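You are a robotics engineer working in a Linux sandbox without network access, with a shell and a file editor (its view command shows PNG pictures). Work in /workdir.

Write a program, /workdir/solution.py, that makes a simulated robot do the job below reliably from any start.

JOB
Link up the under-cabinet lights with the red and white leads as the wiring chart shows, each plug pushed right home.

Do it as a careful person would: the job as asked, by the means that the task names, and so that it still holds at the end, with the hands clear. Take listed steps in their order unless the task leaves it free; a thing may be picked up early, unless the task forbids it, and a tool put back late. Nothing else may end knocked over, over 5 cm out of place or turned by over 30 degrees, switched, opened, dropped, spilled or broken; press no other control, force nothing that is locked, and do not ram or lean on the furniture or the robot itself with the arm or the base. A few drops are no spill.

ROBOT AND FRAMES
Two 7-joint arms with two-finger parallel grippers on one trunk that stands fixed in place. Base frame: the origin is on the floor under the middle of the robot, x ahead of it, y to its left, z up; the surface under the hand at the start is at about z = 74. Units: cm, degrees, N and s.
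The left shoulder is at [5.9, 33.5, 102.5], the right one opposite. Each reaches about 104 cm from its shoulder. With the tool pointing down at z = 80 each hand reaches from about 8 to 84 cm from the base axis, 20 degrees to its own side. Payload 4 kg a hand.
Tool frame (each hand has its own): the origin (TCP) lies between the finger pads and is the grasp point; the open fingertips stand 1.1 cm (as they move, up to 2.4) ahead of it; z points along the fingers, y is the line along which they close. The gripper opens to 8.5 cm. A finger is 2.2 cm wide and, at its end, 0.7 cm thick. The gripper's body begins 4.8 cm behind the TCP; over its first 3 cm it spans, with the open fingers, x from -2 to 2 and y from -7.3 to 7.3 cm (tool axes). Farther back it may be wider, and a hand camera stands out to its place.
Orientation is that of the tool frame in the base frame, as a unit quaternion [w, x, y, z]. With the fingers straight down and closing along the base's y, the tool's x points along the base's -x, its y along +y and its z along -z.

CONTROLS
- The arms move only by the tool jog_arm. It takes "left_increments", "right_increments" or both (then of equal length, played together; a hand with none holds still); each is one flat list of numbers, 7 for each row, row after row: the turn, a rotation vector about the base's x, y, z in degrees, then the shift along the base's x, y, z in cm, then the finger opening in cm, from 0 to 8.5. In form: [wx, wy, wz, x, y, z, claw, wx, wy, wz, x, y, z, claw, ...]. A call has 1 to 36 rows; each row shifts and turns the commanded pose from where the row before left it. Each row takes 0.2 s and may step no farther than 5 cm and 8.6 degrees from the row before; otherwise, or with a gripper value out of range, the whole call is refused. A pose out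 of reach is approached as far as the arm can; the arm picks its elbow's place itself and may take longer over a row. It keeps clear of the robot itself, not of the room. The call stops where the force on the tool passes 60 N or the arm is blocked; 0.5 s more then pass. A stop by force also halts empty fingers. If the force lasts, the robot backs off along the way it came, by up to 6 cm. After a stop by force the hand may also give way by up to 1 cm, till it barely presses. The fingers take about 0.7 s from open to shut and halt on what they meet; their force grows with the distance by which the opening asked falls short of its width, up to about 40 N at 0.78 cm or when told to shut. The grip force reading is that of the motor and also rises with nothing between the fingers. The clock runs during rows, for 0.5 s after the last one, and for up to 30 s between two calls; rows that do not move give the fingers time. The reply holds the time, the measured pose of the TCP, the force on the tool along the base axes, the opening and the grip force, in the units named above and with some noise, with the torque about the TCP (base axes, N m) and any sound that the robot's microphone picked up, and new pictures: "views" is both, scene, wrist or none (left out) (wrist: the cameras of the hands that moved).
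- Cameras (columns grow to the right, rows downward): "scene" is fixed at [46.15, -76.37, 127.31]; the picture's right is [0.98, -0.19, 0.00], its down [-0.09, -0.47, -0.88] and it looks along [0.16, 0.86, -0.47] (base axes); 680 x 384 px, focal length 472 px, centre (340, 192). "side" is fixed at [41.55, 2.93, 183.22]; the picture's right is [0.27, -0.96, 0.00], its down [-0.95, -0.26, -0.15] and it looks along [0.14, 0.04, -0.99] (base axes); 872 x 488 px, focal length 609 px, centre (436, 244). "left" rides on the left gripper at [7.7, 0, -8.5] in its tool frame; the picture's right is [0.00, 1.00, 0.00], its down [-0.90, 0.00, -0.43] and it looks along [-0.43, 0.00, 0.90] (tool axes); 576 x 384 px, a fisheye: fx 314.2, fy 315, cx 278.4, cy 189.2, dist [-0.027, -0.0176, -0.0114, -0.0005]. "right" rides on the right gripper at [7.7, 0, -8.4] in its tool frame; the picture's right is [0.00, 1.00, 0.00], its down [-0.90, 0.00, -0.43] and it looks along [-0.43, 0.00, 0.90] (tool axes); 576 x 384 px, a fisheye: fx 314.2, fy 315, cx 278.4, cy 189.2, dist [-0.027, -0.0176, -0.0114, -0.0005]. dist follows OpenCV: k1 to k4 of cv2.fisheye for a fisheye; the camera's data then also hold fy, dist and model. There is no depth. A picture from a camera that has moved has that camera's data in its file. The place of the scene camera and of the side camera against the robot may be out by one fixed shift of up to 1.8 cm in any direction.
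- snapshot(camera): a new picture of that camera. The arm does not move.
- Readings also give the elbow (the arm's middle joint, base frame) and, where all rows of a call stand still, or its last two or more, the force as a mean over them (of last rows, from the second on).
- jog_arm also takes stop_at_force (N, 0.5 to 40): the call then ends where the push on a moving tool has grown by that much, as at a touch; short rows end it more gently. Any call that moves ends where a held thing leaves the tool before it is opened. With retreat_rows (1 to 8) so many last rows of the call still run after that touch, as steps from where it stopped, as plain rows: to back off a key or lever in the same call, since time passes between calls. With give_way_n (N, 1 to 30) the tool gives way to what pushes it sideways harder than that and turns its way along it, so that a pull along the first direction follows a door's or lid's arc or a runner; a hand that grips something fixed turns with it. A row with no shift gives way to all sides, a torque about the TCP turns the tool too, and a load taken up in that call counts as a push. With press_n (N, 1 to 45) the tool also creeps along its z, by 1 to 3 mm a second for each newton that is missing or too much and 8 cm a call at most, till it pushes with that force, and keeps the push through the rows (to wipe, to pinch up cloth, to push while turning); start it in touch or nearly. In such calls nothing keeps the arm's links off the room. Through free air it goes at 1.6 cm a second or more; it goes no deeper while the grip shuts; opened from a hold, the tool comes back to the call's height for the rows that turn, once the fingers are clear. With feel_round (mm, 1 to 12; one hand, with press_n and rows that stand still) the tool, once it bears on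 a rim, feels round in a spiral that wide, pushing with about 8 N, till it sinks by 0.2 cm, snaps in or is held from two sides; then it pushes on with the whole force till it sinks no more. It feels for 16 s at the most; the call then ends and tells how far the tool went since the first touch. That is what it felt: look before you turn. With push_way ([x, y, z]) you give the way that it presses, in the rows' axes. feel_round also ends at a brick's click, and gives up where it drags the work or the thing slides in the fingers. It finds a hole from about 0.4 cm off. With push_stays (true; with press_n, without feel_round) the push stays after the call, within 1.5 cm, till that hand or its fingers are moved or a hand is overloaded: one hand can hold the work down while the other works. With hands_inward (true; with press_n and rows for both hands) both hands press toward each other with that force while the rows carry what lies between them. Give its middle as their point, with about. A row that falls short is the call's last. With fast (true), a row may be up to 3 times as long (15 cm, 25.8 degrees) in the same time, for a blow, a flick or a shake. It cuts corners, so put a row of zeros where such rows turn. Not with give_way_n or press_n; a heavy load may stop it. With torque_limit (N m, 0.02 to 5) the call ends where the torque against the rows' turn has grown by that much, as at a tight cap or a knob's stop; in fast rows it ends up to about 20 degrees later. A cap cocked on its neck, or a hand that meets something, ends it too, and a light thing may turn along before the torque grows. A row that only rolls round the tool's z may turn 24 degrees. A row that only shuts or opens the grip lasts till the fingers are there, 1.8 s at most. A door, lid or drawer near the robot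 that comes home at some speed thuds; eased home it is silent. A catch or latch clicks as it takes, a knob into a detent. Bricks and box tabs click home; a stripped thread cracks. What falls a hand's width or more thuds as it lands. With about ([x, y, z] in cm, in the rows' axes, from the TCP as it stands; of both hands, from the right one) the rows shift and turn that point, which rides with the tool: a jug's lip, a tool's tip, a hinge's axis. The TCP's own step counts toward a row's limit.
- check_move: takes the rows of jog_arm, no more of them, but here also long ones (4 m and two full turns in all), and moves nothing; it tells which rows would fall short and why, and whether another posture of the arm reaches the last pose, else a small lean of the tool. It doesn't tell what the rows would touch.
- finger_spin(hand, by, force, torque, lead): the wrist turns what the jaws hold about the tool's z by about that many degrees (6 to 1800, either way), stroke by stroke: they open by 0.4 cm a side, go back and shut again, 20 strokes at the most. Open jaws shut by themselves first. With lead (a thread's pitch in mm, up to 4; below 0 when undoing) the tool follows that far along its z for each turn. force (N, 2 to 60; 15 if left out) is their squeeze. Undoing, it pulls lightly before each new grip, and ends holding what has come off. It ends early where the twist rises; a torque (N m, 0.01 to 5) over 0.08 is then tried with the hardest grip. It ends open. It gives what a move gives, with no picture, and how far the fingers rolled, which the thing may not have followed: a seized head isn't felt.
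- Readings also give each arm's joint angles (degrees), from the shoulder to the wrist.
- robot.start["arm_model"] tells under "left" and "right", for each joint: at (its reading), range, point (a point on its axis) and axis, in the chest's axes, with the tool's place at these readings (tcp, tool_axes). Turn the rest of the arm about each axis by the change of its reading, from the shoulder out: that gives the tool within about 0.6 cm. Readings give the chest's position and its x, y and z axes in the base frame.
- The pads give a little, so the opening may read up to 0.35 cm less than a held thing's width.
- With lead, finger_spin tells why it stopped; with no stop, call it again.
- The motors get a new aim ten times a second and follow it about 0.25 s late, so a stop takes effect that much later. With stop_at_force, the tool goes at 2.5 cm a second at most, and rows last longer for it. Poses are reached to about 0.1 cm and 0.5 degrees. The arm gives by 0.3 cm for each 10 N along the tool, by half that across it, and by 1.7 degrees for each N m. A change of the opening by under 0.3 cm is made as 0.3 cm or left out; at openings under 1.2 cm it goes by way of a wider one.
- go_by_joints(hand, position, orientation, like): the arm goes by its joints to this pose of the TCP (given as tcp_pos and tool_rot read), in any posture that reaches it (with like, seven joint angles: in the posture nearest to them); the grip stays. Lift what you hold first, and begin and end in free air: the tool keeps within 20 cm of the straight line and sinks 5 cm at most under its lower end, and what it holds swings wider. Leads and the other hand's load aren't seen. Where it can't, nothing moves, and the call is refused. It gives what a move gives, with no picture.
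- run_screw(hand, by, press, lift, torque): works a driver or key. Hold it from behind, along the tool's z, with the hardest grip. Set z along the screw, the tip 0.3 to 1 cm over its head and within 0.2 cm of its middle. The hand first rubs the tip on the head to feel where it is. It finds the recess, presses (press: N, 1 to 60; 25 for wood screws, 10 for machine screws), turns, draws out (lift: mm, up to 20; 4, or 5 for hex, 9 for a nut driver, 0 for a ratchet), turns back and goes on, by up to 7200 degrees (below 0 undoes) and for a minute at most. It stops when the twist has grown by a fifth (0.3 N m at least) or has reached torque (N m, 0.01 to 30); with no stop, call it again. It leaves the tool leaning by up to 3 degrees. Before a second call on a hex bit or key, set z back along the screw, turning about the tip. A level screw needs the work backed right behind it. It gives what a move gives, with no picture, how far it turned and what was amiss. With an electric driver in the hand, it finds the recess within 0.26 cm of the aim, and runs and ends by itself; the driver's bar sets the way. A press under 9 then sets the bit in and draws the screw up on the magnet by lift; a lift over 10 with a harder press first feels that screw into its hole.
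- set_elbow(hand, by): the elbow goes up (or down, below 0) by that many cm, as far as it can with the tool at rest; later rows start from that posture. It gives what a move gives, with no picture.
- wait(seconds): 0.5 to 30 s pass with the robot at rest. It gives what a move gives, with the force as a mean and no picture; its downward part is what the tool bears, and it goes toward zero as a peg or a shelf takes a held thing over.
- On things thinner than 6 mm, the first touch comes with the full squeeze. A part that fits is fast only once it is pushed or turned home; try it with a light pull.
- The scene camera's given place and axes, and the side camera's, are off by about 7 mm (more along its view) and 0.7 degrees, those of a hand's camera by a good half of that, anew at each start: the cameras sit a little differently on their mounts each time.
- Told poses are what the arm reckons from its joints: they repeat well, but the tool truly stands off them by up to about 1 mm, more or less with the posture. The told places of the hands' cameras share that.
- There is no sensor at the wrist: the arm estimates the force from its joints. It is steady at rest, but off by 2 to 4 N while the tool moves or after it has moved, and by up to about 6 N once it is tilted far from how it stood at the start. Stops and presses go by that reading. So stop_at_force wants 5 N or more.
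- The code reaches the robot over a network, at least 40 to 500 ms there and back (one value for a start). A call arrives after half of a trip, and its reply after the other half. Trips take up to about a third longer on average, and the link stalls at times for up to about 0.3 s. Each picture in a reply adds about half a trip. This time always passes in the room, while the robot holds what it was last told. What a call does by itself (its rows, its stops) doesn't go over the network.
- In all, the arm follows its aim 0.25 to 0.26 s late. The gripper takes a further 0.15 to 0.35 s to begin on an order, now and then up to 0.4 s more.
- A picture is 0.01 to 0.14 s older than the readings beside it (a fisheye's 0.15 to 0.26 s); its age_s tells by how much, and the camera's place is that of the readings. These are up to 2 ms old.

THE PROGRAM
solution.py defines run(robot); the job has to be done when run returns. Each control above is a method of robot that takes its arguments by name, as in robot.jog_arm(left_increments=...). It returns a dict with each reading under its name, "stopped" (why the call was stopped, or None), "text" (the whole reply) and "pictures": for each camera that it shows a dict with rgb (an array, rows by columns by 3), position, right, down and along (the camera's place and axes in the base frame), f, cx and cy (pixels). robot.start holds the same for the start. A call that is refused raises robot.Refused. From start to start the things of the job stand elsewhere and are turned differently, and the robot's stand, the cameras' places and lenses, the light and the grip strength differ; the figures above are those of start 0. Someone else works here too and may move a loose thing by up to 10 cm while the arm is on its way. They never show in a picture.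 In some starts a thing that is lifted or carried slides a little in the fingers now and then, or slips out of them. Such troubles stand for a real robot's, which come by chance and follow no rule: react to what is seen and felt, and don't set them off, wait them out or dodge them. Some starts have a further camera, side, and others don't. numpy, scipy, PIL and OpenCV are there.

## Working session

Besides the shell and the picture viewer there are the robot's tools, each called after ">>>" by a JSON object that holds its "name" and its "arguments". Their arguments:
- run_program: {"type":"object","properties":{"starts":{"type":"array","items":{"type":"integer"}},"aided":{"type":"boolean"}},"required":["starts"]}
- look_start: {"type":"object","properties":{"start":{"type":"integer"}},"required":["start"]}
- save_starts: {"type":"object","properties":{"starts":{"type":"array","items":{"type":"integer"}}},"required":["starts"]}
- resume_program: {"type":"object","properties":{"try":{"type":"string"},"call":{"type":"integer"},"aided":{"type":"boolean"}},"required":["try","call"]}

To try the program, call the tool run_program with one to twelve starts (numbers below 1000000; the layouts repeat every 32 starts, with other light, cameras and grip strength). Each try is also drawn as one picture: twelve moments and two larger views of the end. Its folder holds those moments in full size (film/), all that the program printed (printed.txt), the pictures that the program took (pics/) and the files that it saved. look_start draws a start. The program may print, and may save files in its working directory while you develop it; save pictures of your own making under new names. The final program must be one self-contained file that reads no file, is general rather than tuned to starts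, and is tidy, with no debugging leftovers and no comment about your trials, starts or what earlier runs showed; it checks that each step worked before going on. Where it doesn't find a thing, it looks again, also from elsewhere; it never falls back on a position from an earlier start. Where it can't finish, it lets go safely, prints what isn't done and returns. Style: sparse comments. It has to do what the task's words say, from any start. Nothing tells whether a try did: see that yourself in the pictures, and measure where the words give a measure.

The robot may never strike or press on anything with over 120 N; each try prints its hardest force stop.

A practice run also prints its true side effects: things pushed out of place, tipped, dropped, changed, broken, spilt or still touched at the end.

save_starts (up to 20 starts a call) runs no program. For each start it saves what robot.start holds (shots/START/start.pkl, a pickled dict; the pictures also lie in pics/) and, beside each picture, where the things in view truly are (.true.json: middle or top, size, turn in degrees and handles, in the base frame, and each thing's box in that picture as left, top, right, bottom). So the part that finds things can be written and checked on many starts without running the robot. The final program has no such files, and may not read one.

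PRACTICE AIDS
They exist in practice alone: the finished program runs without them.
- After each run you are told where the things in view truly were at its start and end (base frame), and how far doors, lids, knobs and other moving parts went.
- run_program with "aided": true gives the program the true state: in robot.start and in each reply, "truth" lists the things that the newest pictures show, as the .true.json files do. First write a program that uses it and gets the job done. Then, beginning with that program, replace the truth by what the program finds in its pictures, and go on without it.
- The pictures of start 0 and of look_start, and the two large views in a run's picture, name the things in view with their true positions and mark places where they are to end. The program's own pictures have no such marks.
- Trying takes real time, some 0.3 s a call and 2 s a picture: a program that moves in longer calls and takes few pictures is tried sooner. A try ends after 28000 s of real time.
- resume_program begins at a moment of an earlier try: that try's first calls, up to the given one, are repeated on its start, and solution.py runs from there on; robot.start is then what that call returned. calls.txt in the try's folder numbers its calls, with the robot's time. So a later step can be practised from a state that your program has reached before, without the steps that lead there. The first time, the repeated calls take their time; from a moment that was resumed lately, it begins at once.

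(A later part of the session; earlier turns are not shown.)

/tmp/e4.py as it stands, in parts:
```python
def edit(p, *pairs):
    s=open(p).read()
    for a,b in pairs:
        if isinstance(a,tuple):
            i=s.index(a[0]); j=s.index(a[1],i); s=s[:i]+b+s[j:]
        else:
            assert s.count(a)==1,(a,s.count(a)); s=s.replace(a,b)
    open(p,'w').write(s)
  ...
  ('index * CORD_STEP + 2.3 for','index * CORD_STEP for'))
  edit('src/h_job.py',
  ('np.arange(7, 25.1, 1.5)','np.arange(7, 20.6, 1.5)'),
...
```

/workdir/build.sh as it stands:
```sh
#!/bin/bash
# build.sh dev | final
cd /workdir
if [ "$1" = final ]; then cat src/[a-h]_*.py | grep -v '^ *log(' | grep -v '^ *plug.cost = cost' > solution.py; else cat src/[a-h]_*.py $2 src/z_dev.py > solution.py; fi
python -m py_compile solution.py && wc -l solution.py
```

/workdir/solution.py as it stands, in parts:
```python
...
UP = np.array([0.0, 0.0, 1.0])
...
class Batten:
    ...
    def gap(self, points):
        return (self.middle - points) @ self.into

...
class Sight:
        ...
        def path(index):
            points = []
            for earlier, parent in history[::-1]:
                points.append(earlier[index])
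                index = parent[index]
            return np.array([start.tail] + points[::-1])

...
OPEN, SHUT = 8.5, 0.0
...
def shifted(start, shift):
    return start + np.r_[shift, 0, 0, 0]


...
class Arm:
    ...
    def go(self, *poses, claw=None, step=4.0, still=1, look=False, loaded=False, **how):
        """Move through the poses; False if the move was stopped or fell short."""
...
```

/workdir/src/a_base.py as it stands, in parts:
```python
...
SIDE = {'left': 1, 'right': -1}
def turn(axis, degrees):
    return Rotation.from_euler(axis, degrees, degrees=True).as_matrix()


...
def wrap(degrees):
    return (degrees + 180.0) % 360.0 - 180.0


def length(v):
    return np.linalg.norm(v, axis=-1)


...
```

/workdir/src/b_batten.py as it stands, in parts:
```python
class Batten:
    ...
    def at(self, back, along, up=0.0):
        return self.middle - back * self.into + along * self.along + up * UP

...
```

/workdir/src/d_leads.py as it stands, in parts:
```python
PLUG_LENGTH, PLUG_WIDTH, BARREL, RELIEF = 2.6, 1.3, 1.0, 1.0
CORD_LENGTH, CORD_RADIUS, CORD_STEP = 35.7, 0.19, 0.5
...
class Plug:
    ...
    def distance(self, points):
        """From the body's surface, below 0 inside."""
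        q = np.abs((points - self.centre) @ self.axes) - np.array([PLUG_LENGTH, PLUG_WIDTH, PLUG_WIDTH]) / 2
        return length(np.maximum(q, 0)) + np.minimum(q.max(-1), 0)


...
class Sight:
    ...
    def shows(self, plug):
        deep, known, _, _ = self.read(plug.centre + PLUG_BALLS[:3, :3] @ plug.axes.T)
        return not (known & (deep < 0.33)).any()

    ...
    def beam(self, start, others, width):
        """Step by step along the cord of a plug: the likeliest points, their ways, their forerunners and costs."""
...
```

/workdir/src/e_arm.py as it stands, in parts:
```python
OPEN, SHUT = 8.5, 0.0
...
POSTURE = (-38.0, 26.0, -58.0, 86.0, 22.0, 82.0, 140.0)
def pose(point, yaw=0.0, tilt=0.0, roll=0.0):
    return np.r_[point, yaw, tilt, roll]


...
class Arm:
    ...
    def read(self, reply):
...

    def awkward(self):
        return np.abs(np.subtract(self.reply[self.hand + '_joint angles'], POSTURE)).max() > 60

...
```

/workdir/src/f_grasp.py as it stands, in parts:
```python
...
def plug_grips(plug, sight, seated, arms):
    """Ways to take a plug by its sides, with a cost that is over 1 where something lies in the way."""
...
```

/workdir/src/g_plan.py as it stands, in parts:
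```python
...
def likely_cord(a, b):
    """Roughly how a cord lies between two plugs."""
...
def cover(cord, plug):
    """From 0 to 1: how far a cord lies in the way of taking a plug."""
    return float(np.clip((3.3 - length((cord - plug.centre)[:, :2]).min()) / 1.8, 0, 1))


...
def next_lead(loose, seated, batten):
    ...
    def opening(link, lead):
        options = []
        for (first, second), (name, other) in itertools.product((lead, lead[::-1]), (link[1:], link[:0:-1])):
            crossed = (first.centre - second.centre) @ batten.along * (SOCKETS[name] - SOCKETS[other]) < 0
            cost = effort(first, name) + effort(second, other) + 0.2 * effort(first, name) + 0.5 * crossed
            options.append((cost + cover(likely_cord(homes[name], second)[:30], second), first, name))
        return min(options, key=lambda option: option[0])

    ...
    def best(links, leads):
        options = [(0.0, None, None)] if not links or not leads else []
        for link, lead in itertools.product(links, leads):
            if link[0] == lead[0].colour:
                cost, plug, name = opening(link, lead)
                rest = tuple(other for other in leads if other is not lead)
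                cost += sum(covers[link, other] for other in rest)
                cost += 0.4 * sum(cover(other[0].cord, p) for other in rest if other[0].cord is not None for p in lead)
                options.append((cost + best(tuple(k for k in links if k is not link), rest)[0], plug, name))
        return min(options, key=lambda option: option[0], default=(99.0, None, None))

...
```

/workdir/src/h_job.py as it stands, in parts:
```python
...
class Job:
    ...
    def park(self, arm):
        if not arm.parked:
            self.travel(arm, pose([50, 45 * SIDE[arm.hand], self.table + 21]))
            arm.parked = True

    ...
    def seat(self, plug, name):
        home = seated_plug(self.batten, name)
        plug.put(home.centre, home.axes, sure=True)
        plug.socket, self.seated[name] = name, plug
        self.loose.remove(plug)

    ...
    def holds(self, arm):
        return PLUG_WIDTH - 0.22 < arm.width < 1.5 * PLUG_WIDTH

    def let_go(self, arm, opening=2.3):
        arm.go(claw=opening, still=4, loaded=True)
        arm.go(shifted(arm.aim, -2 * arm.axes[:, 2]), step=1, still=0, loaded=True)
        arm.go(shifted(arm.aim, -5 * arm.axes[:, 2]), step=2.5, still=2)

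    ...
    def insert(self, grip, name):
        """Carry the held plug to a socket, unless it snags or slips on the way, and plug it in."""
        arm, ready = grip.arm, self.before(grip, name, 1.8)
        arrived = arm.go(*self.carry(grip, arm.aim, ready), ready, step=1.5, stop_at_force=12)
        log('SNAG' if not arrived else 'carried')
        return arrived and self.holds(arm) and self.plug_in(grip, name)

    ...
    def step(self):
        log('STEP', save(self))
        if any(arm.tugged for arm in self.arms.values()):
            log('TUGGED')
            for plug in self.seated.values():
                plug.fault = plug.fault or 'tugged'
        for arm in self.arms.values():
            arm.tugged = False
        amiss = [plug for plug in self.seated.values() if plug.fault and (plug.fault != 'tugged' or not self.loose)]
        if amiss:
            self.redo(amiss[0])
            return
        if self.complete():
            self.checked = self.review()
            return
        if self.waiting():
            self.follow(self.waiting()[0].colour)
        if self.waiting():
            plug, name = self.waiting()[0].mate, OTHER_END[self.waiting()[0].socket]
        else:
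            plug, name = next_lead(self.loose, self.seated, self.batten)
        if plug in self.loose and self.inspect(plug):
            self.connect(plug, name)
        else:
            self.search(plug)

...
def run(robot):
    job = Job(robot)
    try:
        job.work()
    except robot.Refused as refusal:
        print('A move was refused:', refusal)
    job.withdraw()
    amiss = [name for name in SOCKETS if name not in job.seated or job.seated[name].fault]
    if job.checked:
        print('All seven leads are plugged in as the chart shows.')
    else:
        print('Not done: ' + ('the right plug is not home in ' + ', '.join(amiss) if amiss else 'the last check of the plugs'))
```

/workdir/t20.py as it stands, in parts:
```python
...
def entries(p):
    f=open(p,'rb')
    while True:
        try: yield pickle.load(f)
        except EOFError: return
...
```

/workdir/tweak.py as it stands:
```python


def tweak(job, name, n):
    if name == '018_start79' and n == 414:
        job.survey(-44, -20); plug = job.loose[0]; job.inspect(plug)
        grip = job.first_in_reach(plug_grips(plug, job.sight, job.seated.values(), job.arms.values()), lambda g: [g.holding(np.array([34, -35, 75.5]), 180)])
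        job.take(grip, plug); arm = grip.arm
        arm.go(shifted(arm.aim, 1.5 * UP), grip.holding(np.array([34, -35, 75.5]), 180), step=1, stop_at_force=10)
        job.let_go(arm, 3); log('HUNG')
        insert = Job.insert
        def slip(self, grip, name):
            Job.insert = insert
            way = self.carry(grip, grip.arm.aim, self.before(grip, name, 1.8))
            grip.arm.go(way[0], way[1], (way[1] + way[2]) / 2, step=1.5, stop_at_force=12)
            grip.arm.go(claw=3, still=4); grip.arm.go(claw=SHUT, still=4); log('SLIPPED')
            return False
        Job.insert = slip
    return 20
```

```bash
cd /workdir; cat src/b_batten.py src/c_sight.py src/d_leads.py
```

```text
class Batten:
    """x, y, z are the middle of the row of sockets; plugs go in along `into`."""

    def __init__(self, x, y, z, yaw):
        self.middle, self.yaw = np.array([x, y, z]), yaw
        self.into, self.along = heading(yaw), heading(yaw + 90)
        self.table = z - SOCKET_HEIGHT

    def at(self, back, along, up=0.0):
        return self.middle - back * self.into + along * self.along + up * UP

    def socket(self, name):
        return self.at(0, SOCKETS[name])

    def gap(self, points):
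        return (self.middle - points) @ self.into

    def offset(self, points):
        return (points - self.middle) @ self.along


def guess_batten(views):
    """Rough poses, likeliest first, from the row of white labels on the wooden front."""
    step = 0.4
    xs, ys = np.arange(52, 92, step), np.arange(-70, 70, step)
    s = np.arange(-42, 42, step)
    labels = np.abs(s[:, None] - np.array(list(SOCKETS.values()))).min(1) < LABEL_WIDTH / 2
    pattern = np.where(labels, -1.0 / labels.sum(), 1.0 / (~labels).sum()).astype(np.float32)[None]
    even = np.full_like(pattern, 1.0 / len(s))
    looks = []
    for view in views:
        r, g, b = np.moveaxis(cv2.GaussianBlur(view.rgb.astype(np.float32), (0, 0), 0.8), -1, 0)
        warm = (np.minimum(r, 1.3 * g) + g - 2 * b) / (r + g + b + 30)
        looks.append(np.dstack([np.clip(warm, -0.1, 0.25), np.log(r + g + b + 30)]))
    found = []
    for yaw in np.arange(-20, 20.1, 0.8):
        grid = xs[:, None, None] * heading(yaw) + ys[None, :, None] * heading(yaw + 90)
        total = 0
        for view, look in zip(views, looks):
            front = view.project(grid + (TABLE_GUESS + LABEL_HEIGHT) * UP)
            floor = view.project(grid + TABLE_GUESS * UP - 1.5 * heading(yaw))
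            seen = view.inside(front) & view.inside(floor)
            on, before = sample(look, front), sample(look, floor)
            rise = np.clip(on - before, 0, [0.25, 0.6]).astype(np.float32) * seen[..., None]
            warm = np.ascontiguousarray(rise[..., 0] - 0.12 * seen)
            score = cv2.matchTemplate(warm.astype(np.float32), pattern, cv2.TM_CCORR)
            score += 0.2 * cv2.matchTemplate(np.ascontiguousarray(rise[..., 1]), even, cv2.TM_CCORR)
            total = total + cv2.blur(score, (3, 3))
        for i, j in np.argwhere((total == ndimage.maximum_filter(total, 9)) & (total > 0.4 * total.max())):
            x, y, _ = (xs[i] + LABEL_PROUD) * heading(yaw) + (ys[j] - s[0]) * heading(yaw + 90)
            found.append((total[i, j], Batten(x, y, TABLE_GUESS + SOCKET_HEIGHT, yaw)))
    guesses = []
    for _, guess in sorted(found, key=lambda f: -f[0]):
        if all(length(guess.middle - other.middle) > 2 for other in guesses):
            guesses.append(guess)
    return guesses[:6]


SOCKET_PIXEL, SOCKET_PATCH = 0.04, 16


def socket_template(pale):
    g = np.arange(-SOCKET_PATCH, SOCKET_PATCH + 1) * SOCKET_PIXEL
    r = np.hypot(*np.meshgrid(g, g))
    edge = lambda d: np.clip(d / SOCKET_PIXEL + 0.5, 0, 1)
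    image = edge(r - 0.31) if pale else 0.35 * edge(r - 0.29) + 0.65 * edge(np.minimum(r - 0.29, 0.39 - r))
    return cv2.GaussianBlur(image.astype(np.float32), (0, 0), 1.3)


def spot_socket(view, batten, name, window):
    """Pixel of the middle of an empty socket within window cm of where it is expected, or None."""
    point, right = batten.socket(name), -batten.along
    pixel = view.project(point)
    scale = np.linalg.svd((view.project([point + 0.1 * right, point - 0.1 * UP]) - pixel) * 10)[1][1]
    if not view.inside(pixel, 15) or scale < 8:
        return None
    n = int(window / SOCKET_PIXEL) + SOCKET_PATCH
    g = np.arange(-n, n + 1) * SOCKET_PIXEL
    patch = sample(view.rgb, view.project(point + g[None, :, None] * right - g[:, None, None] * UP))
    pale = name.startswith(('sensor', 'dimmer'))
    score = cv2.matchTemplate(patch.astype(np.float32).mean(2), socket_template(pale), cv2.TM_CCOEFF_NORMED)
    i, j = np.unravel_index(score.argmax(), score.shape)
    if not (0 < i < len(score) - 1 and 0 < j < len(score) - 1) or score[i, j] < (0.9 if pale else 0.7):
        return None
    across = g[j + SOCKET_PATCH] + SOCKET_PIXEL * peak(*score[i, j - 1:j + 2])
    down = g[i + SOCKET_PATCH] + SOCKET_PIXEL * peak(*score[i - 1:i + 2, j])
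    return view.project(point + across * right - down * UP)


def calibrate(views, batten):
    """Fit the batten's pose and both camera mounts to the sockets seen. Returns them with the sightings per hand."""
    x = np.r_[batten.middle, batten.yaw, np.zeros(12)]
    prior = np.r_[[0.01] * 3, [0.6] * 3]

    def unpack(x):
        mounts = {'left': x[4:10], 'right': x[10:16]}
        for view in views:
            view.remount(mounts[view.hand])
        return Batten(*x[:4]), mounts

    def misses(x):
        guess = unpack(x)[0]
        return np.array([view.project(guess.socket(name)) - pixel for view, name, pixel in seen]).reshape(-1, 2)

    def residuals(x):
        return np.r_[misses(x).ravel(), 0.5 * x[4:10] / prior, 0.5 * x[10:16] / prior, (x[2] - batten.middle[2]) * 0.5]

    for window, loose in ((1.7, 8.0), (1.0, 2.0), (0.4, 0.7)):
        guess = unpack(x)[0]
        seen = [(view, name, spot_socket(view, guess, name, window)) for view in views for name in SOCKETS]
        seen = [s for s in seen if s[2] is not None]
        x = least_squares(residuals, x, loss='soft_l1', f_scale=loose, x_scale='jac').x
    good = length(misses(x)) < 2.0
    counts = {hand: sum(ok and s[0].hand == hand for ok, s in zip(good, seen)) for hand in SIDE}
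    return *unpack(x), counts




def fingertip(opening):
    """How far the fingertips stand ahead of the TCP."""
    return float(np.interp(opening, [1.3, 2.8, 4.5, 6.5, 8.5], [2.42, 2.35, 2.18, 1.78, 1.07]))


def box_points(low, high, counts):
    return np.array(list(itertools.product(*(np.linspace(a, b, n) for a, b, n in zip(low, high, counts)))))


class Outline:
    """The leads in one picture: how deep each pixel lies within one, which are red, and which tell anything."""

    def __init__(self, view, batten, tcp, axes, opening):
        self.view = view
        fine = cv2.resize(view.rgb, None, fx=2, fy=2, interpolation=cv2.INTER_CUBIC).astype(np.float32)
        r, g, _ = np.moveaxis(cv2.GaussianBlur(fine, (0, 0), 0.8), -1, 0)
        ground = cv2.medianBlur(np.ascontiguousarray(view.rgb[::2, ::2, 0]), 31)
        ground = cv2.resize(ground, r.shape[::-1]).astype(np.float32)
        brightest = max(np.percentile(g, 99.8), 170.0)
        red = r - 1.45 * g > 8
        shade = np.minimum(ground, cv2.erode(r, np.ones((15, 15))))
        lead = red | (r > np.maximum(shade + 0.24 * (brightest - shade), 1.08 * ground + 5))
        known = self.open_to_table(batten, tcp, axes, opening)
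        inside = cv2.distanceTransform((lead | ~known).astype(np.uint8), cv2.DIST_L2, 5)
        outside = cv2.distanceTransform((~lead & known).astype(np.uint8), cv2.DIST_L2, 5)
        depth = np.clip(128.5 + 4 * np.where(inside > 0, inside - 0.5, 0.5 - outside), 0, 255)
        self.maps = np.dstack([depth.astype(np.uint8)] + [np.uint8(255) * flag for flag in (known, red, lead & ~red)])

    def open_to_table(self, batten, tcp, axes, opening):
        view = self.view
        pixels = np.dstack(np.meshgrid(*(np.arange(n) for n in view.size))).astype(float)
        rays = view.ray(pixels)
        fall = np.maximum(-rays[..., 2:], 1e-3)
        hit = view.place + rays * (view.place[2] - batten.table) / fall
        known = (view.inside(pixels) & (batten.gap(hit) > LABEL_PROUD + 0.3) & (fall[..., 0] > 0.45)).astype(np.uint8)
        half, tip = opening / 2, fingertip(opening)
        parts = (((-1.25, half - 0.15, tip - 4.2), (1.25, half + 1.1, tip + 0.15)),
                 ((-1.25, half - 0.15, tip - 5.0), (1.25, half + 1.7, tip - 2.2)),
                 ((-1.7, half - 1.0, -8.0), (1.7, half + 3.3, tip - 4.3)),
                 ((-3.9, 0.0, -9.0), (3.9, 4.0, -6.3)))
        for side in (1, -1):
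            for low, high in parts:
                corners = view.project(tcp + (box_points(low, high, (3, 3, 3)) * [1, side, 1]) @ axes.T)
                corners = corners[length(corners - view.centre) < 450]
                if len(corners) > 2:
                    cv2.fillConvexPoly(known, cv2.convexHull(corners.astype(np.int32)), 0)
        return cv2.resize(known, None, fx=2, fy=2, interpolation=cv2.INTER_NEAREST) > 0

    def read(self, points):
        """At each point: its depth within a lead in cm (below 0 outside), whether that is known, red, white."""
        depth, known, red, white = np.moveaxis(sample(self.maps, self.view.project(points) * 2 + 0.5), -1, 0)
        scale = length(points - self.view.place) / (8 * self.view.focal[0])
        return (depth - 128.0) * scale, known == 255, red / np.float32(255), white / np.float32(255)


PLUG_LENGTH, PLUG_WIDTH, BARREL, RELIEF = 2.6, 1.3, 1.0, 1.0
CORD_LENGTH, CORD_RADIUS, CORD_STEP = 35.7, 0.19, 0.5
# Balls that fill a plug and the start of its cord: x towards the barrel, y, z, radius.
PLUG_BALLS = np.array([(x, 0, 0, 0.65) for x in (-0.65, 0, 0.65)]
                      + [(x, y, z, 0.15) for x in (-1.15, 0, 1.15) for y in (-0.5, 0.5) for z in (-0.5, 0.5)]
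                      + [(-1.5, 0, 0, 0.38), (-1.85, 0, 0, 0.34), (-2.2, 0, 0, 0.28), (-2.6, 0, 0, 0.14), (-3.1, 0, 0, 0.03)])
PLUG_EXTREMES = np.array([(-0.65, 0, 0, 0.65), (0.65, 0, 0, 0.65), (2.1, 0, 0, 0.25), (-2.3, 0, 0, 0.25)])
PLUG_AIR = np.array([(x, side * y, 0) for x, y in ((-1.9, 0.7), (-0.8, 1.0), (0.8, 1.0), (1.8, 0.55), (2.8, 0.1)) for side in (1, -1)])


class Plug:
    """centre and axes of the body (x points to the barrel); once it is in, socket is named, and any fault."""

    def __init__(self, colour, centre, axes, socket=None):
        self.colour, self.centre, self.axes, self.socket = colour, centre, axes, socket
        self.mate, self.cord, self.trust, self.fresh = None, None, 0.0, True
        self.fault, self.misses, self.nudges, self.drags, self.presses = None, 0, 0, 0, 0

    def put(self, centre, axes, sure=False):
        """A new place; unless the robot took it there, a long move casts doubt on which plug this is."""
        moved = length(centre - self.centre)
        self.centre, self.axes = centre, axes
        if moved > 1.5:
            self.cord, self.misses = None, 0
            self.trust = self.trust if sure else min(self.trust, 6.0)

    @property
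    def way(self):
        return self.axes[:, 0]

    @property
    def yaw(self):
        return np.degrees(np.arctan2(self.way[1], self.way[0]))

    @property
    def tail(self):
        return self.centre - (PLUG_LENGTH / 2 + RELIEF) * self.way

    @property
    def spine(self):
        return self.centre + np.linspace(-0.9, 0.9, 5)[:, None] * self.way

    def apart(self, other):
        return (length(self.centre - other.centre) + length(self.tail - other.tail)) / 2

    def distance(self, points):
        """From the body's surface, below 0 inside."""
        q = np.abs((points - self.centre) @ self.axes) - np.array([PLUG_LENGTH, PLUG_WIDTH, PLUG_WIDTH]) / 2
        return length(np.maximum(q, 0)) + np.minimum(q.max(-1), 0)


def plug_axes(poses):
    angles = poses[..., 3:].reshape(-1, 3)
    return Rotation.from_euler('ZYX', angles).as_matrix().reshape(poses.shape[:-1] + (3, 3))


def on_plug(poses, points):
    return poses[..., None, :3] + np.einsum('...ij,kj->...ki', plug_axes(poses), points[:, :3])


class Sight:
    """What several outlines of the same moment agree on."""

    def __init__(self, outlines, batten):
        self.outlines, self.batten = outlines, batten

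    def read(self, points):
        return [np.stack(part, -1) for part in zip(*(outline.read(points) for outline in self.outlines))]

    def solid(self, points, depth=0.0, views=2):
        """Those of the points that lie so deep within a lead in every picture that shows them."""
        if len(points) > 100000:
            return np.concatenate([self.solid(half, depth, views) for half in np.array_split(points, 2)])
        seen = np.zeros(len(points), int)
        for outline in self.outlines:
            if len(points):
                deep, known, _, _ = outline.read(points)
                keep = ~known | (deep > depth)
                points, seen = points[keep], (seen + known)[keep]
        return points[seen >= views]

    def shortfall(self, poses, slack):
        """By how much each ball of a plug at these poses (x, y, z, yaw, pitch, roll) sticks out in each picture."""
        deep, known, _, _ = self.read(on_plug(poses, PLUG_BALLS))
        short = np.clip(PLUG_BALLS[:, 3:] + slack - deep, 0, 0.8) * known
        return (short / np.sqrt(np.maximum(known.sum(-1, keepdims=True), 1))).reshape(poses.shape[:-1] + (-1,))

    def misfit(self, poses, slack=0.0):
        """The same for a loose plug, which also can't reach into the table or the batten."""
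        balls = on_plug(poses, PLUG_EXTREMES)
        sunk = np.maximum(self.batten.table - balls[..., 2], -self.batten.gap(balls)) + PLUG_EXTREMES[:, 3]
        return np.concatenate([self.shortfall(poses, slack), 1.5 * np.maximum(sunk, 0)], -1)

    def fit(self, poses):
        def residuals(p):
            lifted = p[..., 2:3] - self.batten.table - PLUG_WIDTH / 2
            return np.concatenate([self.misfit(p, 0.12), 0.1 * np.tanh(lifted), 0.2 * np.sin(p[..., 4:])], -1)

        for damping in np.geomspace(0.3, 0.03, 12):
            r = residuals(poses)
            slope = np.stack([residuals(poses + step) - residuals(poses - step) for step in 0.04 * np.eye(6)], 1) / 0.08
            normal = slope @ slope.transpose(0, 2, 1) + damping * np.eye(6)
            poses = poses - np.clip(np.linalg.solve(normal, slope @ r[..., None])[..., 0], -0.25, 0.25)
        return poses, length(self.misfit(poses)) ** 2

    def seeds(self, cores):
        """Rough poses of plugs about these points."""
        turns = [(yaw, pitch, 0) for yaw in np.radians(np.arange(0, 360, 15)) for pitch in (0, -0.5, 0.5)]
        poses = np.concatenate(np.broadcast_arrays(cores[:, None], np.array(turns)[None]), -1).reshape(-1, 6)
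        costs = np.concatenate([length(self.misfit(part)) ** 2 for part in np.array_split(poses, len(poses) // 1000 + 1)])
        costs += 0.1 * np.abs(poses[:, 4]) + 0.05 * np.minimum(poses[:, 2] - self.batten.table - PLUG_WIDTH / 2, 2)
        seeds = []
        while len(seeds) < 140 and costs.min() < 1.0:
            seeds.append(poses[costs.argmin()])
            costs[(length(poses[:, :3] - seeds[-1][:3]) < 0.8) & (np.cos(poses[:, 3] - seeds[-1][3]) > 0.5)] = np.inf
        return np.array(seeds)

    def colour(self, plug):
        _, known, red, white = self.read(plug.spine)
        return 'red' if (red * known).sum() > (white * known).sum() else 'white'

    def doubt(self, plug):
        """What speaks against a fitted plug: an odd attitude, few pictures, no air round it, no cord behind it."""
        attitude = 0.15 * abs(plug.way[2]) + 0.03 * min(plug.centre[2] - self.batten.table - PLUG_WIDTH / 2, 2)
        unseen = (self.read(plug.centre + PLUG_BALLS[:, :3] @ plug.axes.T)[1].sum(-1) < 2).mean()
        filled = len(self.solid(plug.centre + PLUG_AIR @ plug.axes.T, 0.0, 0)) / len(PLUG_AIR)
        relief = self.cord_cost(plug.tail + np.array([[0.6], [0.3], [0.0]]) * plug.way, plug.colour).mean()
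        cord = next(itertools.islice(self.beam(plug, (), 30), 7, None))[3][0] / 8
        return attitude + 0.5 * unseen + 0.15 * filled + 0.1 * relief + 0.1 * cord

    def plugs(self, low, high, seated=()):
        """What may be loose plugs between two corners, the likeliest first, each with the doubt about it."""
        grid = np.stack(np.meshgrid(*(np.arange(a, b, 0.3) for a, b in zip(low, high)), indexing='ij'), -1)
        cores = self.solid(grid.reshape(-1, 3), 0.42, 3)
        for plug in seated:
            cores = cores[plug.distance(cores) > 0.4]
        seeds = self.seeds(cores) if len(cores) else []
        fitted = {}
        for place, cost in sorted(zip(*self.fit(seeds)), key=lambda pair: pair[1]) if len(seeds) else ():
            if place[2] < self.batten.table + 0.88 and abs(place[4]) < 0.08 and abs(np.sin(2 * place[5])) < 0.6:
                place[2], place[4:] = self.batten.table + PLUG_WIDTH / 2, 0
            plug = Plug(None, place[:3], plug_axes(place))
            if cost < 0.25 and all(plug.apart(other) > 0.25 for other in fitted):
                plug.colour = self.colour(plug)
                fitted[plug] = cost + self.doubt(plug)
                plug.cost = cost + self.doubt(plug)
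        found = {}
        for plug in sorted(fitted, key=fitted.get):
            clear = all(other.distance(plug.spine).min() > -0.1 and other.distance(plug.centre) > 0.3 for other in (*found, *seated))
            if clear and fitted[plug] < 0.55:
                found[plug] = fitted[plug]
        return found

    def shows(self, plug):
        deep, known, _, _ = self.read(plug.centre + PLUG_BALLS[:3, :3] @ plug.axes.T)
        return not (known & (deep < 0.33)).any()

    def lacks(self, plug):
        """Whether several pictures show bare table where a plug was."""
        deep, known, _, _ = self.read(plug.centre + np.array([[0.65], [0.0], [-0.65], [-1.5]]) * plug.way)
        bare = known & (deep < 0.08)
        return bool((bare.sum(-1) >= np.maximum(0.4 * known.sum(-1), 2)).any())

    def stands_out(self, plug):
        """How far a plug stands out of its socket, from where its body begins to narrow."""
        backs = np.arange(-0.2, 2.6, 0.025)
        points = box_points((0, -0.2, -0.15), (0, 0.2, 0.15), (1, 9, 3)) - backs[:, None, None] * [1, 0, 0]
        deep, known, _, _ = self.read(plug.centre + points @ plug.axes.T)
        widths = (np.where(known, deep, 9).min(-1) * known.any(-1)).max(-1)
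        wide = np.flatnonzero(widths > min(widths.max(), 0.78) - 0.12)
        return backs[wide[-1]] - 1.0

    def cord_cost(self, points, colour):
        deep, known, red, white = self.read(points)
        miss = np.minimum((np.maximum(CORD_RADIUS - deep, 0) / 0.15) ** 2, 4) + 1.5 * (white if colour == 'red' else red)
        sunk = np.clip(self.batten.table + 0.1 - points[..., 2], 0, 0.5)
        return ((miss * known).sum(-1) + 0.8) / (known.sum(-1) + 0.4) + sunk

    def beam(self, start, others, width):
        """Step by step along the cord of a plug: the likeliest points, their ways, their forerunners and costs."""
        ring = lambda n, r: [(r * np.cos(a), r * np.sin(a)) for a in np.arange(n) * 2 * np.pi / n]
        bends = np.array([(0, 0)] + ring(6, 0.11) + ring(8, 0.25) + [(0.42, 0), (-0.42, 0)])
        points, ways, costs = start.tail[None], -start.way[None], np.zeros(1)
        while True:
            side = np.cross(UP, ways) + [1e-6, 0, 0]
            side /= length(side)[:, None]
            ways = ways[:, None] + bends[:, :1] * side[:, None] + bends[:, 1:] * np.cross(ways, side)[:, None]
            ways = (ways / length(ways)[..., None]).reshape(-1, 3)
            parents = np.repeat(np.arange(len(points)), len(bends))
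            points = points[parents] + CORD_STEP * ways
            costs = (costs[:, None] + 8 * (bends ** 2).sum(1)).ravel() + self.cord_cost(points, start.colour)
            for plug in others:
                near = length(points - plug.centre) < 1.6
                costs[near] += 3 * (plug.distance(points[near]) < 0)
            keep = np.argsort(costs)
            keep = keep[costs[keep] < costs[keep[0]] + 25]
            keep = keep[few_per_cell(np.c_[points[keep] / 0.1, ways[keep] / 0.15], 1)]
            keep = keep[few_per_cell(np.c_[points[keep] / 0.5, ways[keep] / 0.8], 4)][:width]
            points, ways, costs = points[keep], ways[keep], costs[keep]
            yield points, ways, parents[keep], costs

    def trace(self, start, ends, others):
        """Follow the cord from a plug. For each end that it may lead to, the cost and the path; for None, its beginning."""
        history, best = [], {}

        def path(index):
            points = []
            for earlier, parent in history[::-1]:
                points.append(earlier[index])
                index = parent[index]
            return np.array([start.tail] + points[::-1])

        for step, (points, ways, parents, costs) in zip(range(1, int((CORD_LENGTH + 3) / CORD_STEP)), self.beam(start, others, 250)):
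            history.append((points, parents))
            if step <= 40 and costs[0] < 3 + 0.6 * step:
                best[None] = costs[0], path(0)
            for end in ends:
                ahead = (end.tail - points) @ end.way
                off = length(end.tail - points - ahead[:, None] * end.way)
                slip = step * CORD_STEP + ahead - CORD_LENGTH
                total = costs + (off / 0.15) ** 2 + 8 * length(ways - end.way) ** 2 + np.minimum((slip / 0.7) ** 2, 20)
                total[(np.abs(ahead) > CORD_STEP) | (off > 0.6)] = np.inf
                if total.min() < best.get(end, (np.inf,))[0]:
                    best[end] = total.min(), path(total.argmin())
        return best


def few_per_cell(coordinates, count):
    """Indices, in order, of the first count rows in each cell of the unit grid."""
    keys = np.floor(coordinates).astype(np.int64) @ (1021 ** np.arange(coordinates.shape[1], dtype=np.int64))
    order = np.argsort(keys, kind='stable')
    rank = np.arange(len(keys)) - np.searchsorted(keys[order], keys[order])
    return np.sort(order[rank < count])
```

```bash
cd /workdir; cat t20.py; ls runs | sed 's/_start.*//' | sort | uniq -c | tail -8; df -h /workdir | tail -1
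```

```text
"for each first CONNECT of a plug: predicted cover by finished loops / own cord against the grip cost met"
import glob,re,pickle,sys,numpy as np
G={'log':lambda *a:None}
exec(''.join(open(f).read() for f in sorted(glob.glob('src/[a-h]_*.py'))),G); globals().update(G)
def entries(p):
    f=open(p,'rb')
    while True:
        try: yield pickle.load(f)
        except EOFError: return
def state(e):
    n,rows,arms,bb,_=e
    plugs=[Plug(p['colour'],p['centre'],p['axes']) for p in rows]
    for p,row in zip(plugs,rows): p.__dict__.update(row); p.mate=None if row['mate'] is None else plugs[row['mate']]
    return n,Batten(*bb),[p for p in plugs if not p.socket],{p.socket:p for p in plugs if p.socket}
if __name__=='__main__':
  rows=[]
  for d in sorted(glob.glob('runs/01[58]_start*')+glob.glob('runs/020_start*')):
    S=[state(e) for e in entries(d+'/jobs.pkl')]; done=set()
    for l in open(d+'/log.txt'):
        m=re.match(r'\[(\d+) \d+\] CONNECT (.*?) (\[.*?\]) (\S+) \S+ best (\S+) ?(covered)?',l)
        if not m or m[2] in done: continue
        done.add(m[2]); n,b,loose,seated=[s for s in S if s[0]<=int(m[1])][-1]
        c=np.array(eval(m[3])); p=Plug('x',c,turn('z',float(m[4])))
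        ds={k[1]:length((likely_cord(seated[k[1]],seated[k[2]])-c)[:,:2]).min() for k in CHART if k[1] in seated and k[2] in seated}
        k=min(ds,key=ds.get,default='-'); own=OTHER_END[m[2]] in seated
        do=length((likely_cord(seated[OTHER_END[m[2]]],p)[:30]-c)[:,:2]).min() if own else 99
        near=sorted(length(q.centre-c) for q in loose)[1:2] or [99]
        rows.append((d[5:],m[2],round(b.gap(c),1),k,round(ds.get(k,99),1),round(do,1),round(near[0],1),9 if m[5]=='None' else float(m[5])+2*bool(m[6])))
  for r in rows:
    if r[-1]>1.2: print(*r,sep=' | ')
  for lo,hi in((0,1),(1,1.5),(1.5,2),(2,2.5),(2.5,3.3),(3.3,5),(5,999)):
    a=[r[-1]>1.2 for r in rows if lo<=r[4]<hi]; o=[r[-1]>1.2 for r in rows if lo<=r[5]<hi]; print(lo,hi,'loops',sum(a),len(a),'own',sum(o),len(o))
      1 014
     10 015
      1 016
      1 017
     10 018
      1 019
     10 020
      4 023
/dev/vda        252G  2.2G   79G   3% /
```

```bash
cd /workdir; cat > t21.py <<'E'
"offline: whole plans under different cover weights"
import glob,re,pickle,sys,numpy as np
from t20 import entries
src=''.join(open(f).read() for f in sorted(glob.glob('src/[a-h]_*.py')))
def variant(w,far,span):
    G={'log':lambda *a:None}
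    s=src.replace("cost += sum(covers[link, other] for other in rest)",f"cost += {w} * sum(covers[link, other] for other in rest)").replace("(3.3 - length((cord - plug.centre)[:, :2]).min()) / 1.8",f"({far} - length((cord - plug.centre)[:, :2]).min()) / {span}")
    s=s.replace("options.append((cost + cover(likely_cord(homes[name], second)[:30], second), first, name))",f"options.append((cost + {w} * cover(likely_cord(homes[name], second)[:30], second), first, name))")
    exec(s,G); return G
def state(G,e):
    n,rows,arms,bb,_=e
    plugs=[G['Plug'](p['colour'],p['centre'],p['axes']) for p in rows]
    for p,row in zip(plugs,rows): p.__dict__.update(row); p.mate=None if row['mate'] is None else plugs[row['mate']]
    return G['Batten'](*bb),plugs
for w,far,span in ((1,3.3,1.8),(2,3.3,1.8),(2,3.8,2.2),(3,3.8,2.2),(5,3.8,2.2)):
    G=variant(w,far,span); length=G['length']; D=[];R=[];X=0
    for d in sorted(glob.glob('runs/01[58]_start*')+glob.glob('runs/020_start*')):
        b,loose=state(G,next(entries(d+'/jobs.pkl'))); seated={}
        while loose:
            p,name=G['next_lead'](loose,seated,b)
            if p is None: break
            loops=[G['likely_cord'](seated[k[1]],seated[k[2]]) for k in G['CHART'] if k[1] in seated]
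            for q,nm in ((p,name),(p.mate,G['OTHER_END'][name])):
                h=G['seated_plug'](b,nm)
                D.append(min([length((c-q.centre)[:,:2]).min() for c in loops],default=99)); R.append(length(h.centre-q.centre))
                X+= min(h.centre[1],q.centre[1])<-11 and max(h.centre[1],q.centre[1])>11
                seated[nm]=h; loose.remove(q)
    D=np.array(D);R=np.array(R)
    print(w,far,'n',len(D),'<2',(D<2).sum(),'2-3.3',((D>=2)&(D<3.3)).sum(),'dist mean',R.mean().round(1),'>30',(R>30).sum(),'>40',(R>40).sum(),'max',R.max().round(1),'across',X,flush=True)
E
time python t21.py
```

```text
1 3.3 n 420 <2 11 2-3.3 32 dist mean 12.0 >30 0 >40 0 max 28.4 across 10
2 3.3 n 420 <2 11 2-3.3 31 dist mean 12.1 >30 0 >40 0 max 28.4 across 10
2 3.8 n 420 <2 11 2-3.3 31 dist mean 12.1 >30 0 >40 0 max 28.4 across 10
3 3.8 n 420 <2 12 2-3.3 29 dist mean 12.1 >30 0 >40 0 max 28.4 across 10
5 3.8 n 420 <2 12 2-3.3 28 dist mean 12.2 >30 0 >40 0 max 28.4 across 10
real	3m11.095s
user	3m10.970s
sys	0m0.176s
```

```bash
cd /workdir; cp -r src old/src023; cd /tmp && python - <<'E'
import os; os.chdir('/workdir')
import sys; sys.path.insert(0,'/tmp')
from e4 import edit
edit('src/h_job.py',
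("""        for arm in self.arms.values():
            if arm.claw == SHUT:
                self.let_go(arm)
            self.park(arm)
""","""        for arm in self.arms.values():
            if arm.claw == SHUT:
                if self.batten.gap(arm.aim[:3]) > 4:
                    arm.go(shifted(arm.aim, (self.table + 3.2 - arm.aim[2]) * UP), step=0.4, loaded=True, stop_at_force=6)
                self.let_go(arm)
            self.park(arm)
"""))
E
cd /workdir; ./build.sh final; python -m pyflakes solution.py 2>&1 | head; python -m pycodestyle --max-line-length=140 solution.py 2>&1 | head -20; grep -n 'log(\|snapshot(self\|save(self\|pickle\|open(' solution.py; awk '{ if (length($0)>130) print FILENAME": "FNR": "length($0) }' solution.py; python - <<'E'
import re,ast
s=open('/workdir/solution.py').read()
print([ (s[:m.start()].count('\n')+1,len(m[0])) for m in re.finditer(r'\n{4,}',s)])
t=ast.parse(s)
names=set()
for n in ast.walk(t):
    if isinstance(n,(ast.FunctionDef,ast.ClassDef)): names.add(n.name)
    if isinstance(n,ast.Name) and isinstance(n.ctx,ast.Store): names.add(n.id)
    if isinstance(n,ast.Attribute) and isinstance(n.ctx,ast.Store): names.add(n.attr)
    if isinstance(n,ast.arg): names.add(n.arg)
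print([n for n in names if len(re.findall(r'\b'+n+r'\b',s))<2])
for f in ast.walk(t):
    if isinstance(f,ast.FunctionDef):
        st={n.id for n in ast.walk(f) if isinstance(n,ast.Name) and isinstance(n.ctx,ast.Store)}|{a.arg for a in f.args.args}
        ld={n.id for n in ast.walk(f) if isinstance(n,ast.Name) and isinstance(n.ctx,ast.Load)}
        if st-ld-{'_'}: print(f.name,st-ld-{'_'})
st={n.attr for n in ast.walk(t) if isinstance(n,ast.Attribute) and isinstance(n.ctx,ast.Store)}
ld={n.attr for n in ast.walk(t) if isinstance(n,ast.Attribute) and isinstance(n.ctx,ast.Load)}
print('attrs never read',st-ld)
E
```

```text
1371 solution.py
python3.13: No module named pyflakes
python3.13: No module named pycodestyle
136:        looks.append(np.dstack([np.clip(warm, -0.1, 0.25), np.log(r + g + b + 30)]))
solution.py: 284: 135
solution.py: 424: 133
solution.py: 488: 133
solution.py: 601: 134
solution.py: 872: 134
solution.py: 1145: 132
solution.py: 1146: 132
[(217, 5)]
['BARREL', 'run']
holds {'self'}
let_go {'self'}
attrs never read set()
```

```bash
cd /workdir; awk '{ if (length($0)>124) print FNR": "length($0)": "$0 }' solution.py; grep -n 'let_go\|holds(' src/*.py tweak.py resume.py | cut -c1-150
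```

```text
282: 126:                       + [(-1.5, 0, 0, 0.38), (-1.85, 0, 0, 0.34), (-2.2, 0, 0, 0.28), (-2.6, 0, 0, 0.14), (-3.1, 0, 0, 0.03)])
284: 135: PLUG_AIR = np.array([(x, side * y, 0) for x, y in ((-1.9, 0.7), (-0.8, 1.0), (0.8, 1.0), (1.8, 0.55), (2.8, 0.1)) for side in (1, -1)])
424: 133:             clear = all(other.distance(plug.spine).min() > -0.1 and other.distance(plug.centre) > 0.3 for other in (*found, *seated))
488: 133:         for step, (points, ways, parents, costs) in zip(range(1, int((CORD_LENGTH + 3) / CORD_STEP)), self.beam(start, others, 250)):
601: 134:             self.read(self.robot.go_by_joints(hand=self.hand, position=at[:3].tolist(), orientation=[w, x, y, z], like=list(POSTURE)))
628: 127:     fingers = (rise > -margin) & (np.abs(x) < deep + margin) & (np.abs(y) < wide + margin) & ((np.abs(y) > inner) | (rise > 6))
872: 134:             arm.go(*(pose(slack[:3], yaw * SIDE[arm.hand], 0, roll) for yaw, roll in ((0, 20), (60, 0), (0, -20), (0, 0))), claw=OPEN)
1145: 132:         grips = plug_grips(standing, self.sight, [other for other in self.seated.values() if other is not plug], self.arms.values())
1146: 132:         square = [g for g in grips if abs(wrap(g.at[3] - plug.yaw)) < 1 and abs((g.at[:3] - plug.centre) @ self.batten.along) < 0.1]
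1191: 129:             goal = next(goals, grip.at if self.batten.gap(grip.at[:3]) > 4 else shifted(grip.at, -8 * self.batten.into - 3 * UP))
1237: 130:             return [shifted(grip.at, 0.6 * UP), back, shifted(goal, max(lift, 2) * UP - 0.4 * lift * shift / length(shift)), goal]
1247: 128:             angle = (self.batten.yaw - np.copysign(bearing, end.centre[1])) % 360 - np.degrees(np.arctan2(out[1], out[0])) % 360
1248: 125:             return [shifted(grip.at, 0.9 * turn('z', part * angle) @ out - out + lift * UP) + pose(np.zeros(3), part * angle)
1371: 127:         print('Not done: ' + ('the right plug is not home in ' + ', '.join(amiss) if amiss else 'the last check of the plugs'))
src/h_job.py:240:            if plug is None or self.holds(arm) and (arm.width < PLUG_WIDTH + 0.22 or grip.cost < 0.6):
src/h_job.py:257:    def holds(self, arm):
src/h_job.py:260:    def let_go(self, arm, opening=2.3):
src/h_job.py:281:        if not self.holds(arm):
src/h_job.py:304:        if not snapped and self.holds(grip.arm) and self.short_of_home(grip) > 0.7:
src/h_job.py:313:        return arrived and self.holds(arm) and self.plug_in(grip, name)
src/h_job.py:337:            home = not self.holds(grip.arm) or fault == 'out' and self.plug_in(grip, plug.socket)
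src/h_job.py:339:            self.let_go(grip.arm)
src/h_job.py:363:        if self.holds(arm) and self.batten.gap(grip.held()) < 3.5:
src/h_job.py:365:        if self.holds(arm):
src/h_job.py:372:        if self.holds(arm):
src/h_job.py:374:        log('DROPPED' if not self.holds(arm) else 'down')
src/h_job.py:375:        self.let_go(arm, 3.0)
src/h_job.py:384:            self.let_go(grip.arm, 2.6)
src/h_job.py:396:        self.let_go(grip.arm, 2.0)
src/h_job.py:494:                self.let_go(grip.arm)
src/h_job.py:544:                self.let_go(arm)
tweak.py:9:        job.let_go(arm, 3); log('HUNG')
```

```bash
cd /workdir; python - <<'E'
import sys,re; sys.path.insert(0,'/tmp')
from e4 import edit
edit('src/d_leads.py',
("PLUG_LENGTH, PLUG_WIDTH, BARREL, RELIEF = 2.6, 1.3, 1.0, 1.0","PLUG_LENGTH, PLUG_WIDTH, RELIEF = 2.6, 1.3, 1.0"),
("""                      + [(-1.5, 0, 0, 0.38), (-1.85, 0, 0, 0.34), (-2.2, 0, 0, 0.28), (-2.6, 0, 0, 0.14), (-3.1, 0, 0, 0.03)])""",
 """                      + [(x, 0, 0, r) for x, r in ((-1.5, 0.38), (-1.85, 0.34), (-2.2, 0.28), (-2.6, 0.14), (-3.1, 0.03))])"""),
("""PLUG_AIR = np.array([(x, side * y, 0) for x, y in ((-1.9, 0.7), (-0.8, 1.0), (0.8, 1.0), (1.8, 0.55), (2.8, 0.1)) for side in (1, -1)])""",
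 """PLUG_AIR = np.array([(x, side * y, 0) for x, y in ((-1.9, 0.7), (-0.8, 1.0), (0.8, 1.0), (1.8, 0.55), (2.8, 0.1))
                     for side in (1, -1)])"""),
("""            clear = all(other.distance(plug.spine).min() > -0.1 and other.distance(plug.centre) > 0.3 for other in (*found, *seated))""",
 """            clear = all(other.distance(plug.spine).min() > -0.1 and other.distance(plug.centre) > 0.3
                        for other in (*found, *seated))"""),
("""        for step, (points, ways, parents, costs) in zip(range(1, int((CORD_LENGTH + 3) / CORD_STEP)), self.beam(start, others, 250)):""",
 """        steps = range(1, int((CORD_LENGTH + 3) / CORD_STEP))
        for step, (points, ways, parents, costs) in zip(steps, self.beam(start, others, 250)):"""))
edit('src/e_arm.py',
("""            self.read(self.robot.go_by_joints(hand=self.hand, position=at[:3].tolist(), orientation=[w, x, y, z], like=list(POSTURE)))""",
 """            self.read(self.robot.go_by_joints(hand=self.hand, position=at[:3].tolist(), orientation=[w, x, y, z],
                                              like=list(POSTURE)))"""),
("""    def awkward(self):""","""    def holds_plug(self):
        return PLUG_WIDTH - 0.22 < self.width < 1.5 * PLUG_WIDTH

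    def let_go(self, opening=2.3):
        self.go(claw=opening, still=4, loaded=True)
        self.go(shifted(self.aim, -2 * self.axes[:, 2]), step=1, still=0, loaded=True)
        self.go(shifted(self.aim, -5 * self.axes[:, 2]), step=2.5, still=2)

    def awkward(self):"""))
edit('src/f_grasp.py',
("""    fingers = (rise > -margin) & (np.abs(x) < deep + margin) & (np.abs(y) < wide + margin) & ((np.abs(y) > inner) | (rise > 6))
""","""    fingers = (rise > -margin) & (np.abs(x) < deep + margin) & (np.abs(y) < wide + margin)
    fingers &= (np.abs(y) > inner) | (rise > 6)
"""))
edit('src/h_job.py',
("""    def holds(self, arm):
        return PLUG_WIDTH - 0.22 < arm.width < 1.5 * PLUG_WIDTH

    def let_go(self, arm, opening=2.3):
        arm.go(claw=opening, still=4, loaded=True)
        arm.go(shifted(arm.aim, -2 * arm.axes[:, 2]), step=1, still=0, loaded=True)
        arm.go(shifted(arm.aim, -5 * arm.axes[:, 2]), step=2.5, still=2)

""",""),
("""            arm.go(*(pose(slack[:3], yaw * SIDE[arm.hand], 0, roll) for yaw, roll in ((0, 20), (60, 0), (0, -20), (0, 0))), claw=OPEN)""",
 """            shakes = ((0, 20), (60, 0), (0, -20), (0, 0))
            arm.go(*(pose(slack[:3], yaw * SIDE[arm.hand], 0, roll) for yaw, roll in shakes), claw=OPEN)"""),
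("""        grips = plug_grips(standing, self.sight, [other for other in self.seated.values() if other is not plug], self.arms.values())
        square = [g for g in grips if abs(wrap(g.at[3] - plug.yaw)) < 1 and abs((g.at[:3] - plug.centre) @ self.batten.along) < 0.1]
""","""        others = [other for other in self.seated.values() if other is not plug]
        square = [grip for grip in plug_grips(standing, self.sight, others, self.arms.values())
                  if abs(wrap(grip.at[3] - plug.yaw)) < 1 and abs((grip.at[:3] - plug.centre) @ self.batten.along) < 0.1]
"""),
("""            goal = next(goals, grip.at if self.batten.gap(grip.at[:3]) > 4 else shifted(grip.at, -8 * self.batten.into - 3 * UP))
""","""            origin = grip.at if self.batten.gap(grip.at[:3]) > 4 else shifted(grip.at, -8 * self.batten.into - 3 * UP)
            goal = next(goals, origin)
"""),
("""            return [shifted(grip.at, 0.6 * UP), back, shifted(goal, max(lift, 2) * UP - 0.4 * lift * shift / length(shift)), goal]
""","""            above = shifted(goal, max(lift, 2) * UP - 0.4 * lift * shift / length(shift))
            return [shifted(grip.at, 0.6 * UP), back, above, goal]
"""),
("""            angle = (self.batten.yaw - np.copysign(bearing, end.centre[1])) % 360 - np.degrees(np.arctan2(out[1], out[0])) % 360
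            return [shifted(grip.at, 0.9 * turn('z', part * angle) @ out - out + lift * UP) + pose(np.zeros(3), part * angle)
""","""            now = np.degrees(np.arctan2(out[1], out[0]))
            angle = (self.batten.yaw - np.copysign(bearing, end.centre[1])) % 360 - now % 360
            return [grip.at + pose(0.9 * turn('z', part * angle) @ out - out + lift * UP, part * angle)
"""),
("""    if job.checked:
        print('All seven leads are plugged in as the chart shows.')
    else:
        print('Not done: ' + ('the right plug is not home in ' + ', '.join(amiss) if amiss else 'the last check of the plugs'))""",
"""    if job.checked:
        print('All seven leads are plugged in as the chart shows.')
    elif amiss:
        print('Not done: the right plug is not home in', ', '.join(amiss))
    else:
        print('Not done: every socket has a plug, but the last check of them was not passed.')"""))
s=open('src/h_job.py').read()
s=re.sub(r'self\.holds\(([\w.]+)\)',r'\1.holds_plug()',s)
s=re.sub(r'self\.let_go\(([\w.]+)(?:, )?([\d.]*)\)',r'\1.let_go(\2)',s)
open('src/h_job.py','w').write(s)
for f in ('src/b_batten.py','src/a_base.py'):
    s=open(f).read(); print(f,repr(s[:12]),repr(s[-30:]))
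s=open('src/b_batten.py').read().rstrip('\n')+'\n'; open('src/b_batten.py','w').write(s)
s=open('tweak.py').read().replace('job.let_go(arm, 3)','arm.let_go(3)'); open('tweak.py','w').write(s)
E
grep -n 'let_go\|holds' src/h_job.py | cut -c1-140; ./build.sh final; awk '{ if (length($0)>124) print FNR": "length($0)": "$0 }' solution.py; python - <<'E'
import re
s=open('/workdir/solution.py').read()
print([ (s[:m.start()].count('\n')+1,len(m[0])) for m in re.finditer(r'\n{4,}',s)])
G={}; exec(s,G); print(G['PLUG_BALLS'][-5:], G['PLUG_AIR'].shape)
E
grep -n '#' solution.py; ./build.sh dev
```

```text
src/b_batten.py 'class Batten' '  return *unpack(x), counts\n\n\n'
src/a_base.py '"""Wire up t' 're - 2 * at + after, -1e-9)\n\n\n'
241:            if plug is None or arm.holds_plug() and (arm.width < PLUG_WIDTH + 0.22 or grip.cost < 0.6):
274:        if not arm.holds_plug():
297:        if not snapped and grip.arm.holds_plug() and self.short_of_home(grip) > 0.7:
306:        return arrived and arm.holds_plug() and self.plug_in(grip, name)
331:            home = not grip.arm.holds_plug() or fault == 'out' and self.plug_in(grip, plug.socket)
333:            grip.arm.let_go()
357:        if arm.holds_plug() and self.batten.gap(grip.held()) < 3.5:
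359:        if arm.holds_plug():
367:        if arm.holds_plug():
369:        log('DROPPED' if not arm.holds_plug() else 'down')
370:        arm.let_go(3.0)
379:            grip.arm.let_go(2.6)
391:        grip.arm.let_go(2.0)
491:                grip.arm.let_go()
541:                arm.let_go()
1381 solution.py
[]
[[-1.5   0.    0.    0.38]
 [-1.85  0.    0.    0.34]
 [-2.2   0.    0.    0.28]
 [-2.6   0.    0.    0.14]
 [-3.1   0.    0.    0.03]] (10, 3)
12:# Sockets from left to right, with their distance along the batten from its middle (cm).
277:# Balls that fill a plug and the start of its cord: x towards the barrel, y, z, radius.
513:# Joint angles of either arm, with the elbow up and out, that leave it room to move over the table.
853:# Camera stations for a survey: distance before the batten, height over the table, tilt.
856:# The length of cord that a turn back takes up; a tighter one springs open and flings the plug.
868:    # Getting about
904:    # Looking
1065:    # Handling
1090:        # A plug that rests on an edge is held across its corners, and its middle is as much higher as it is wider.
1454 solution.py
```

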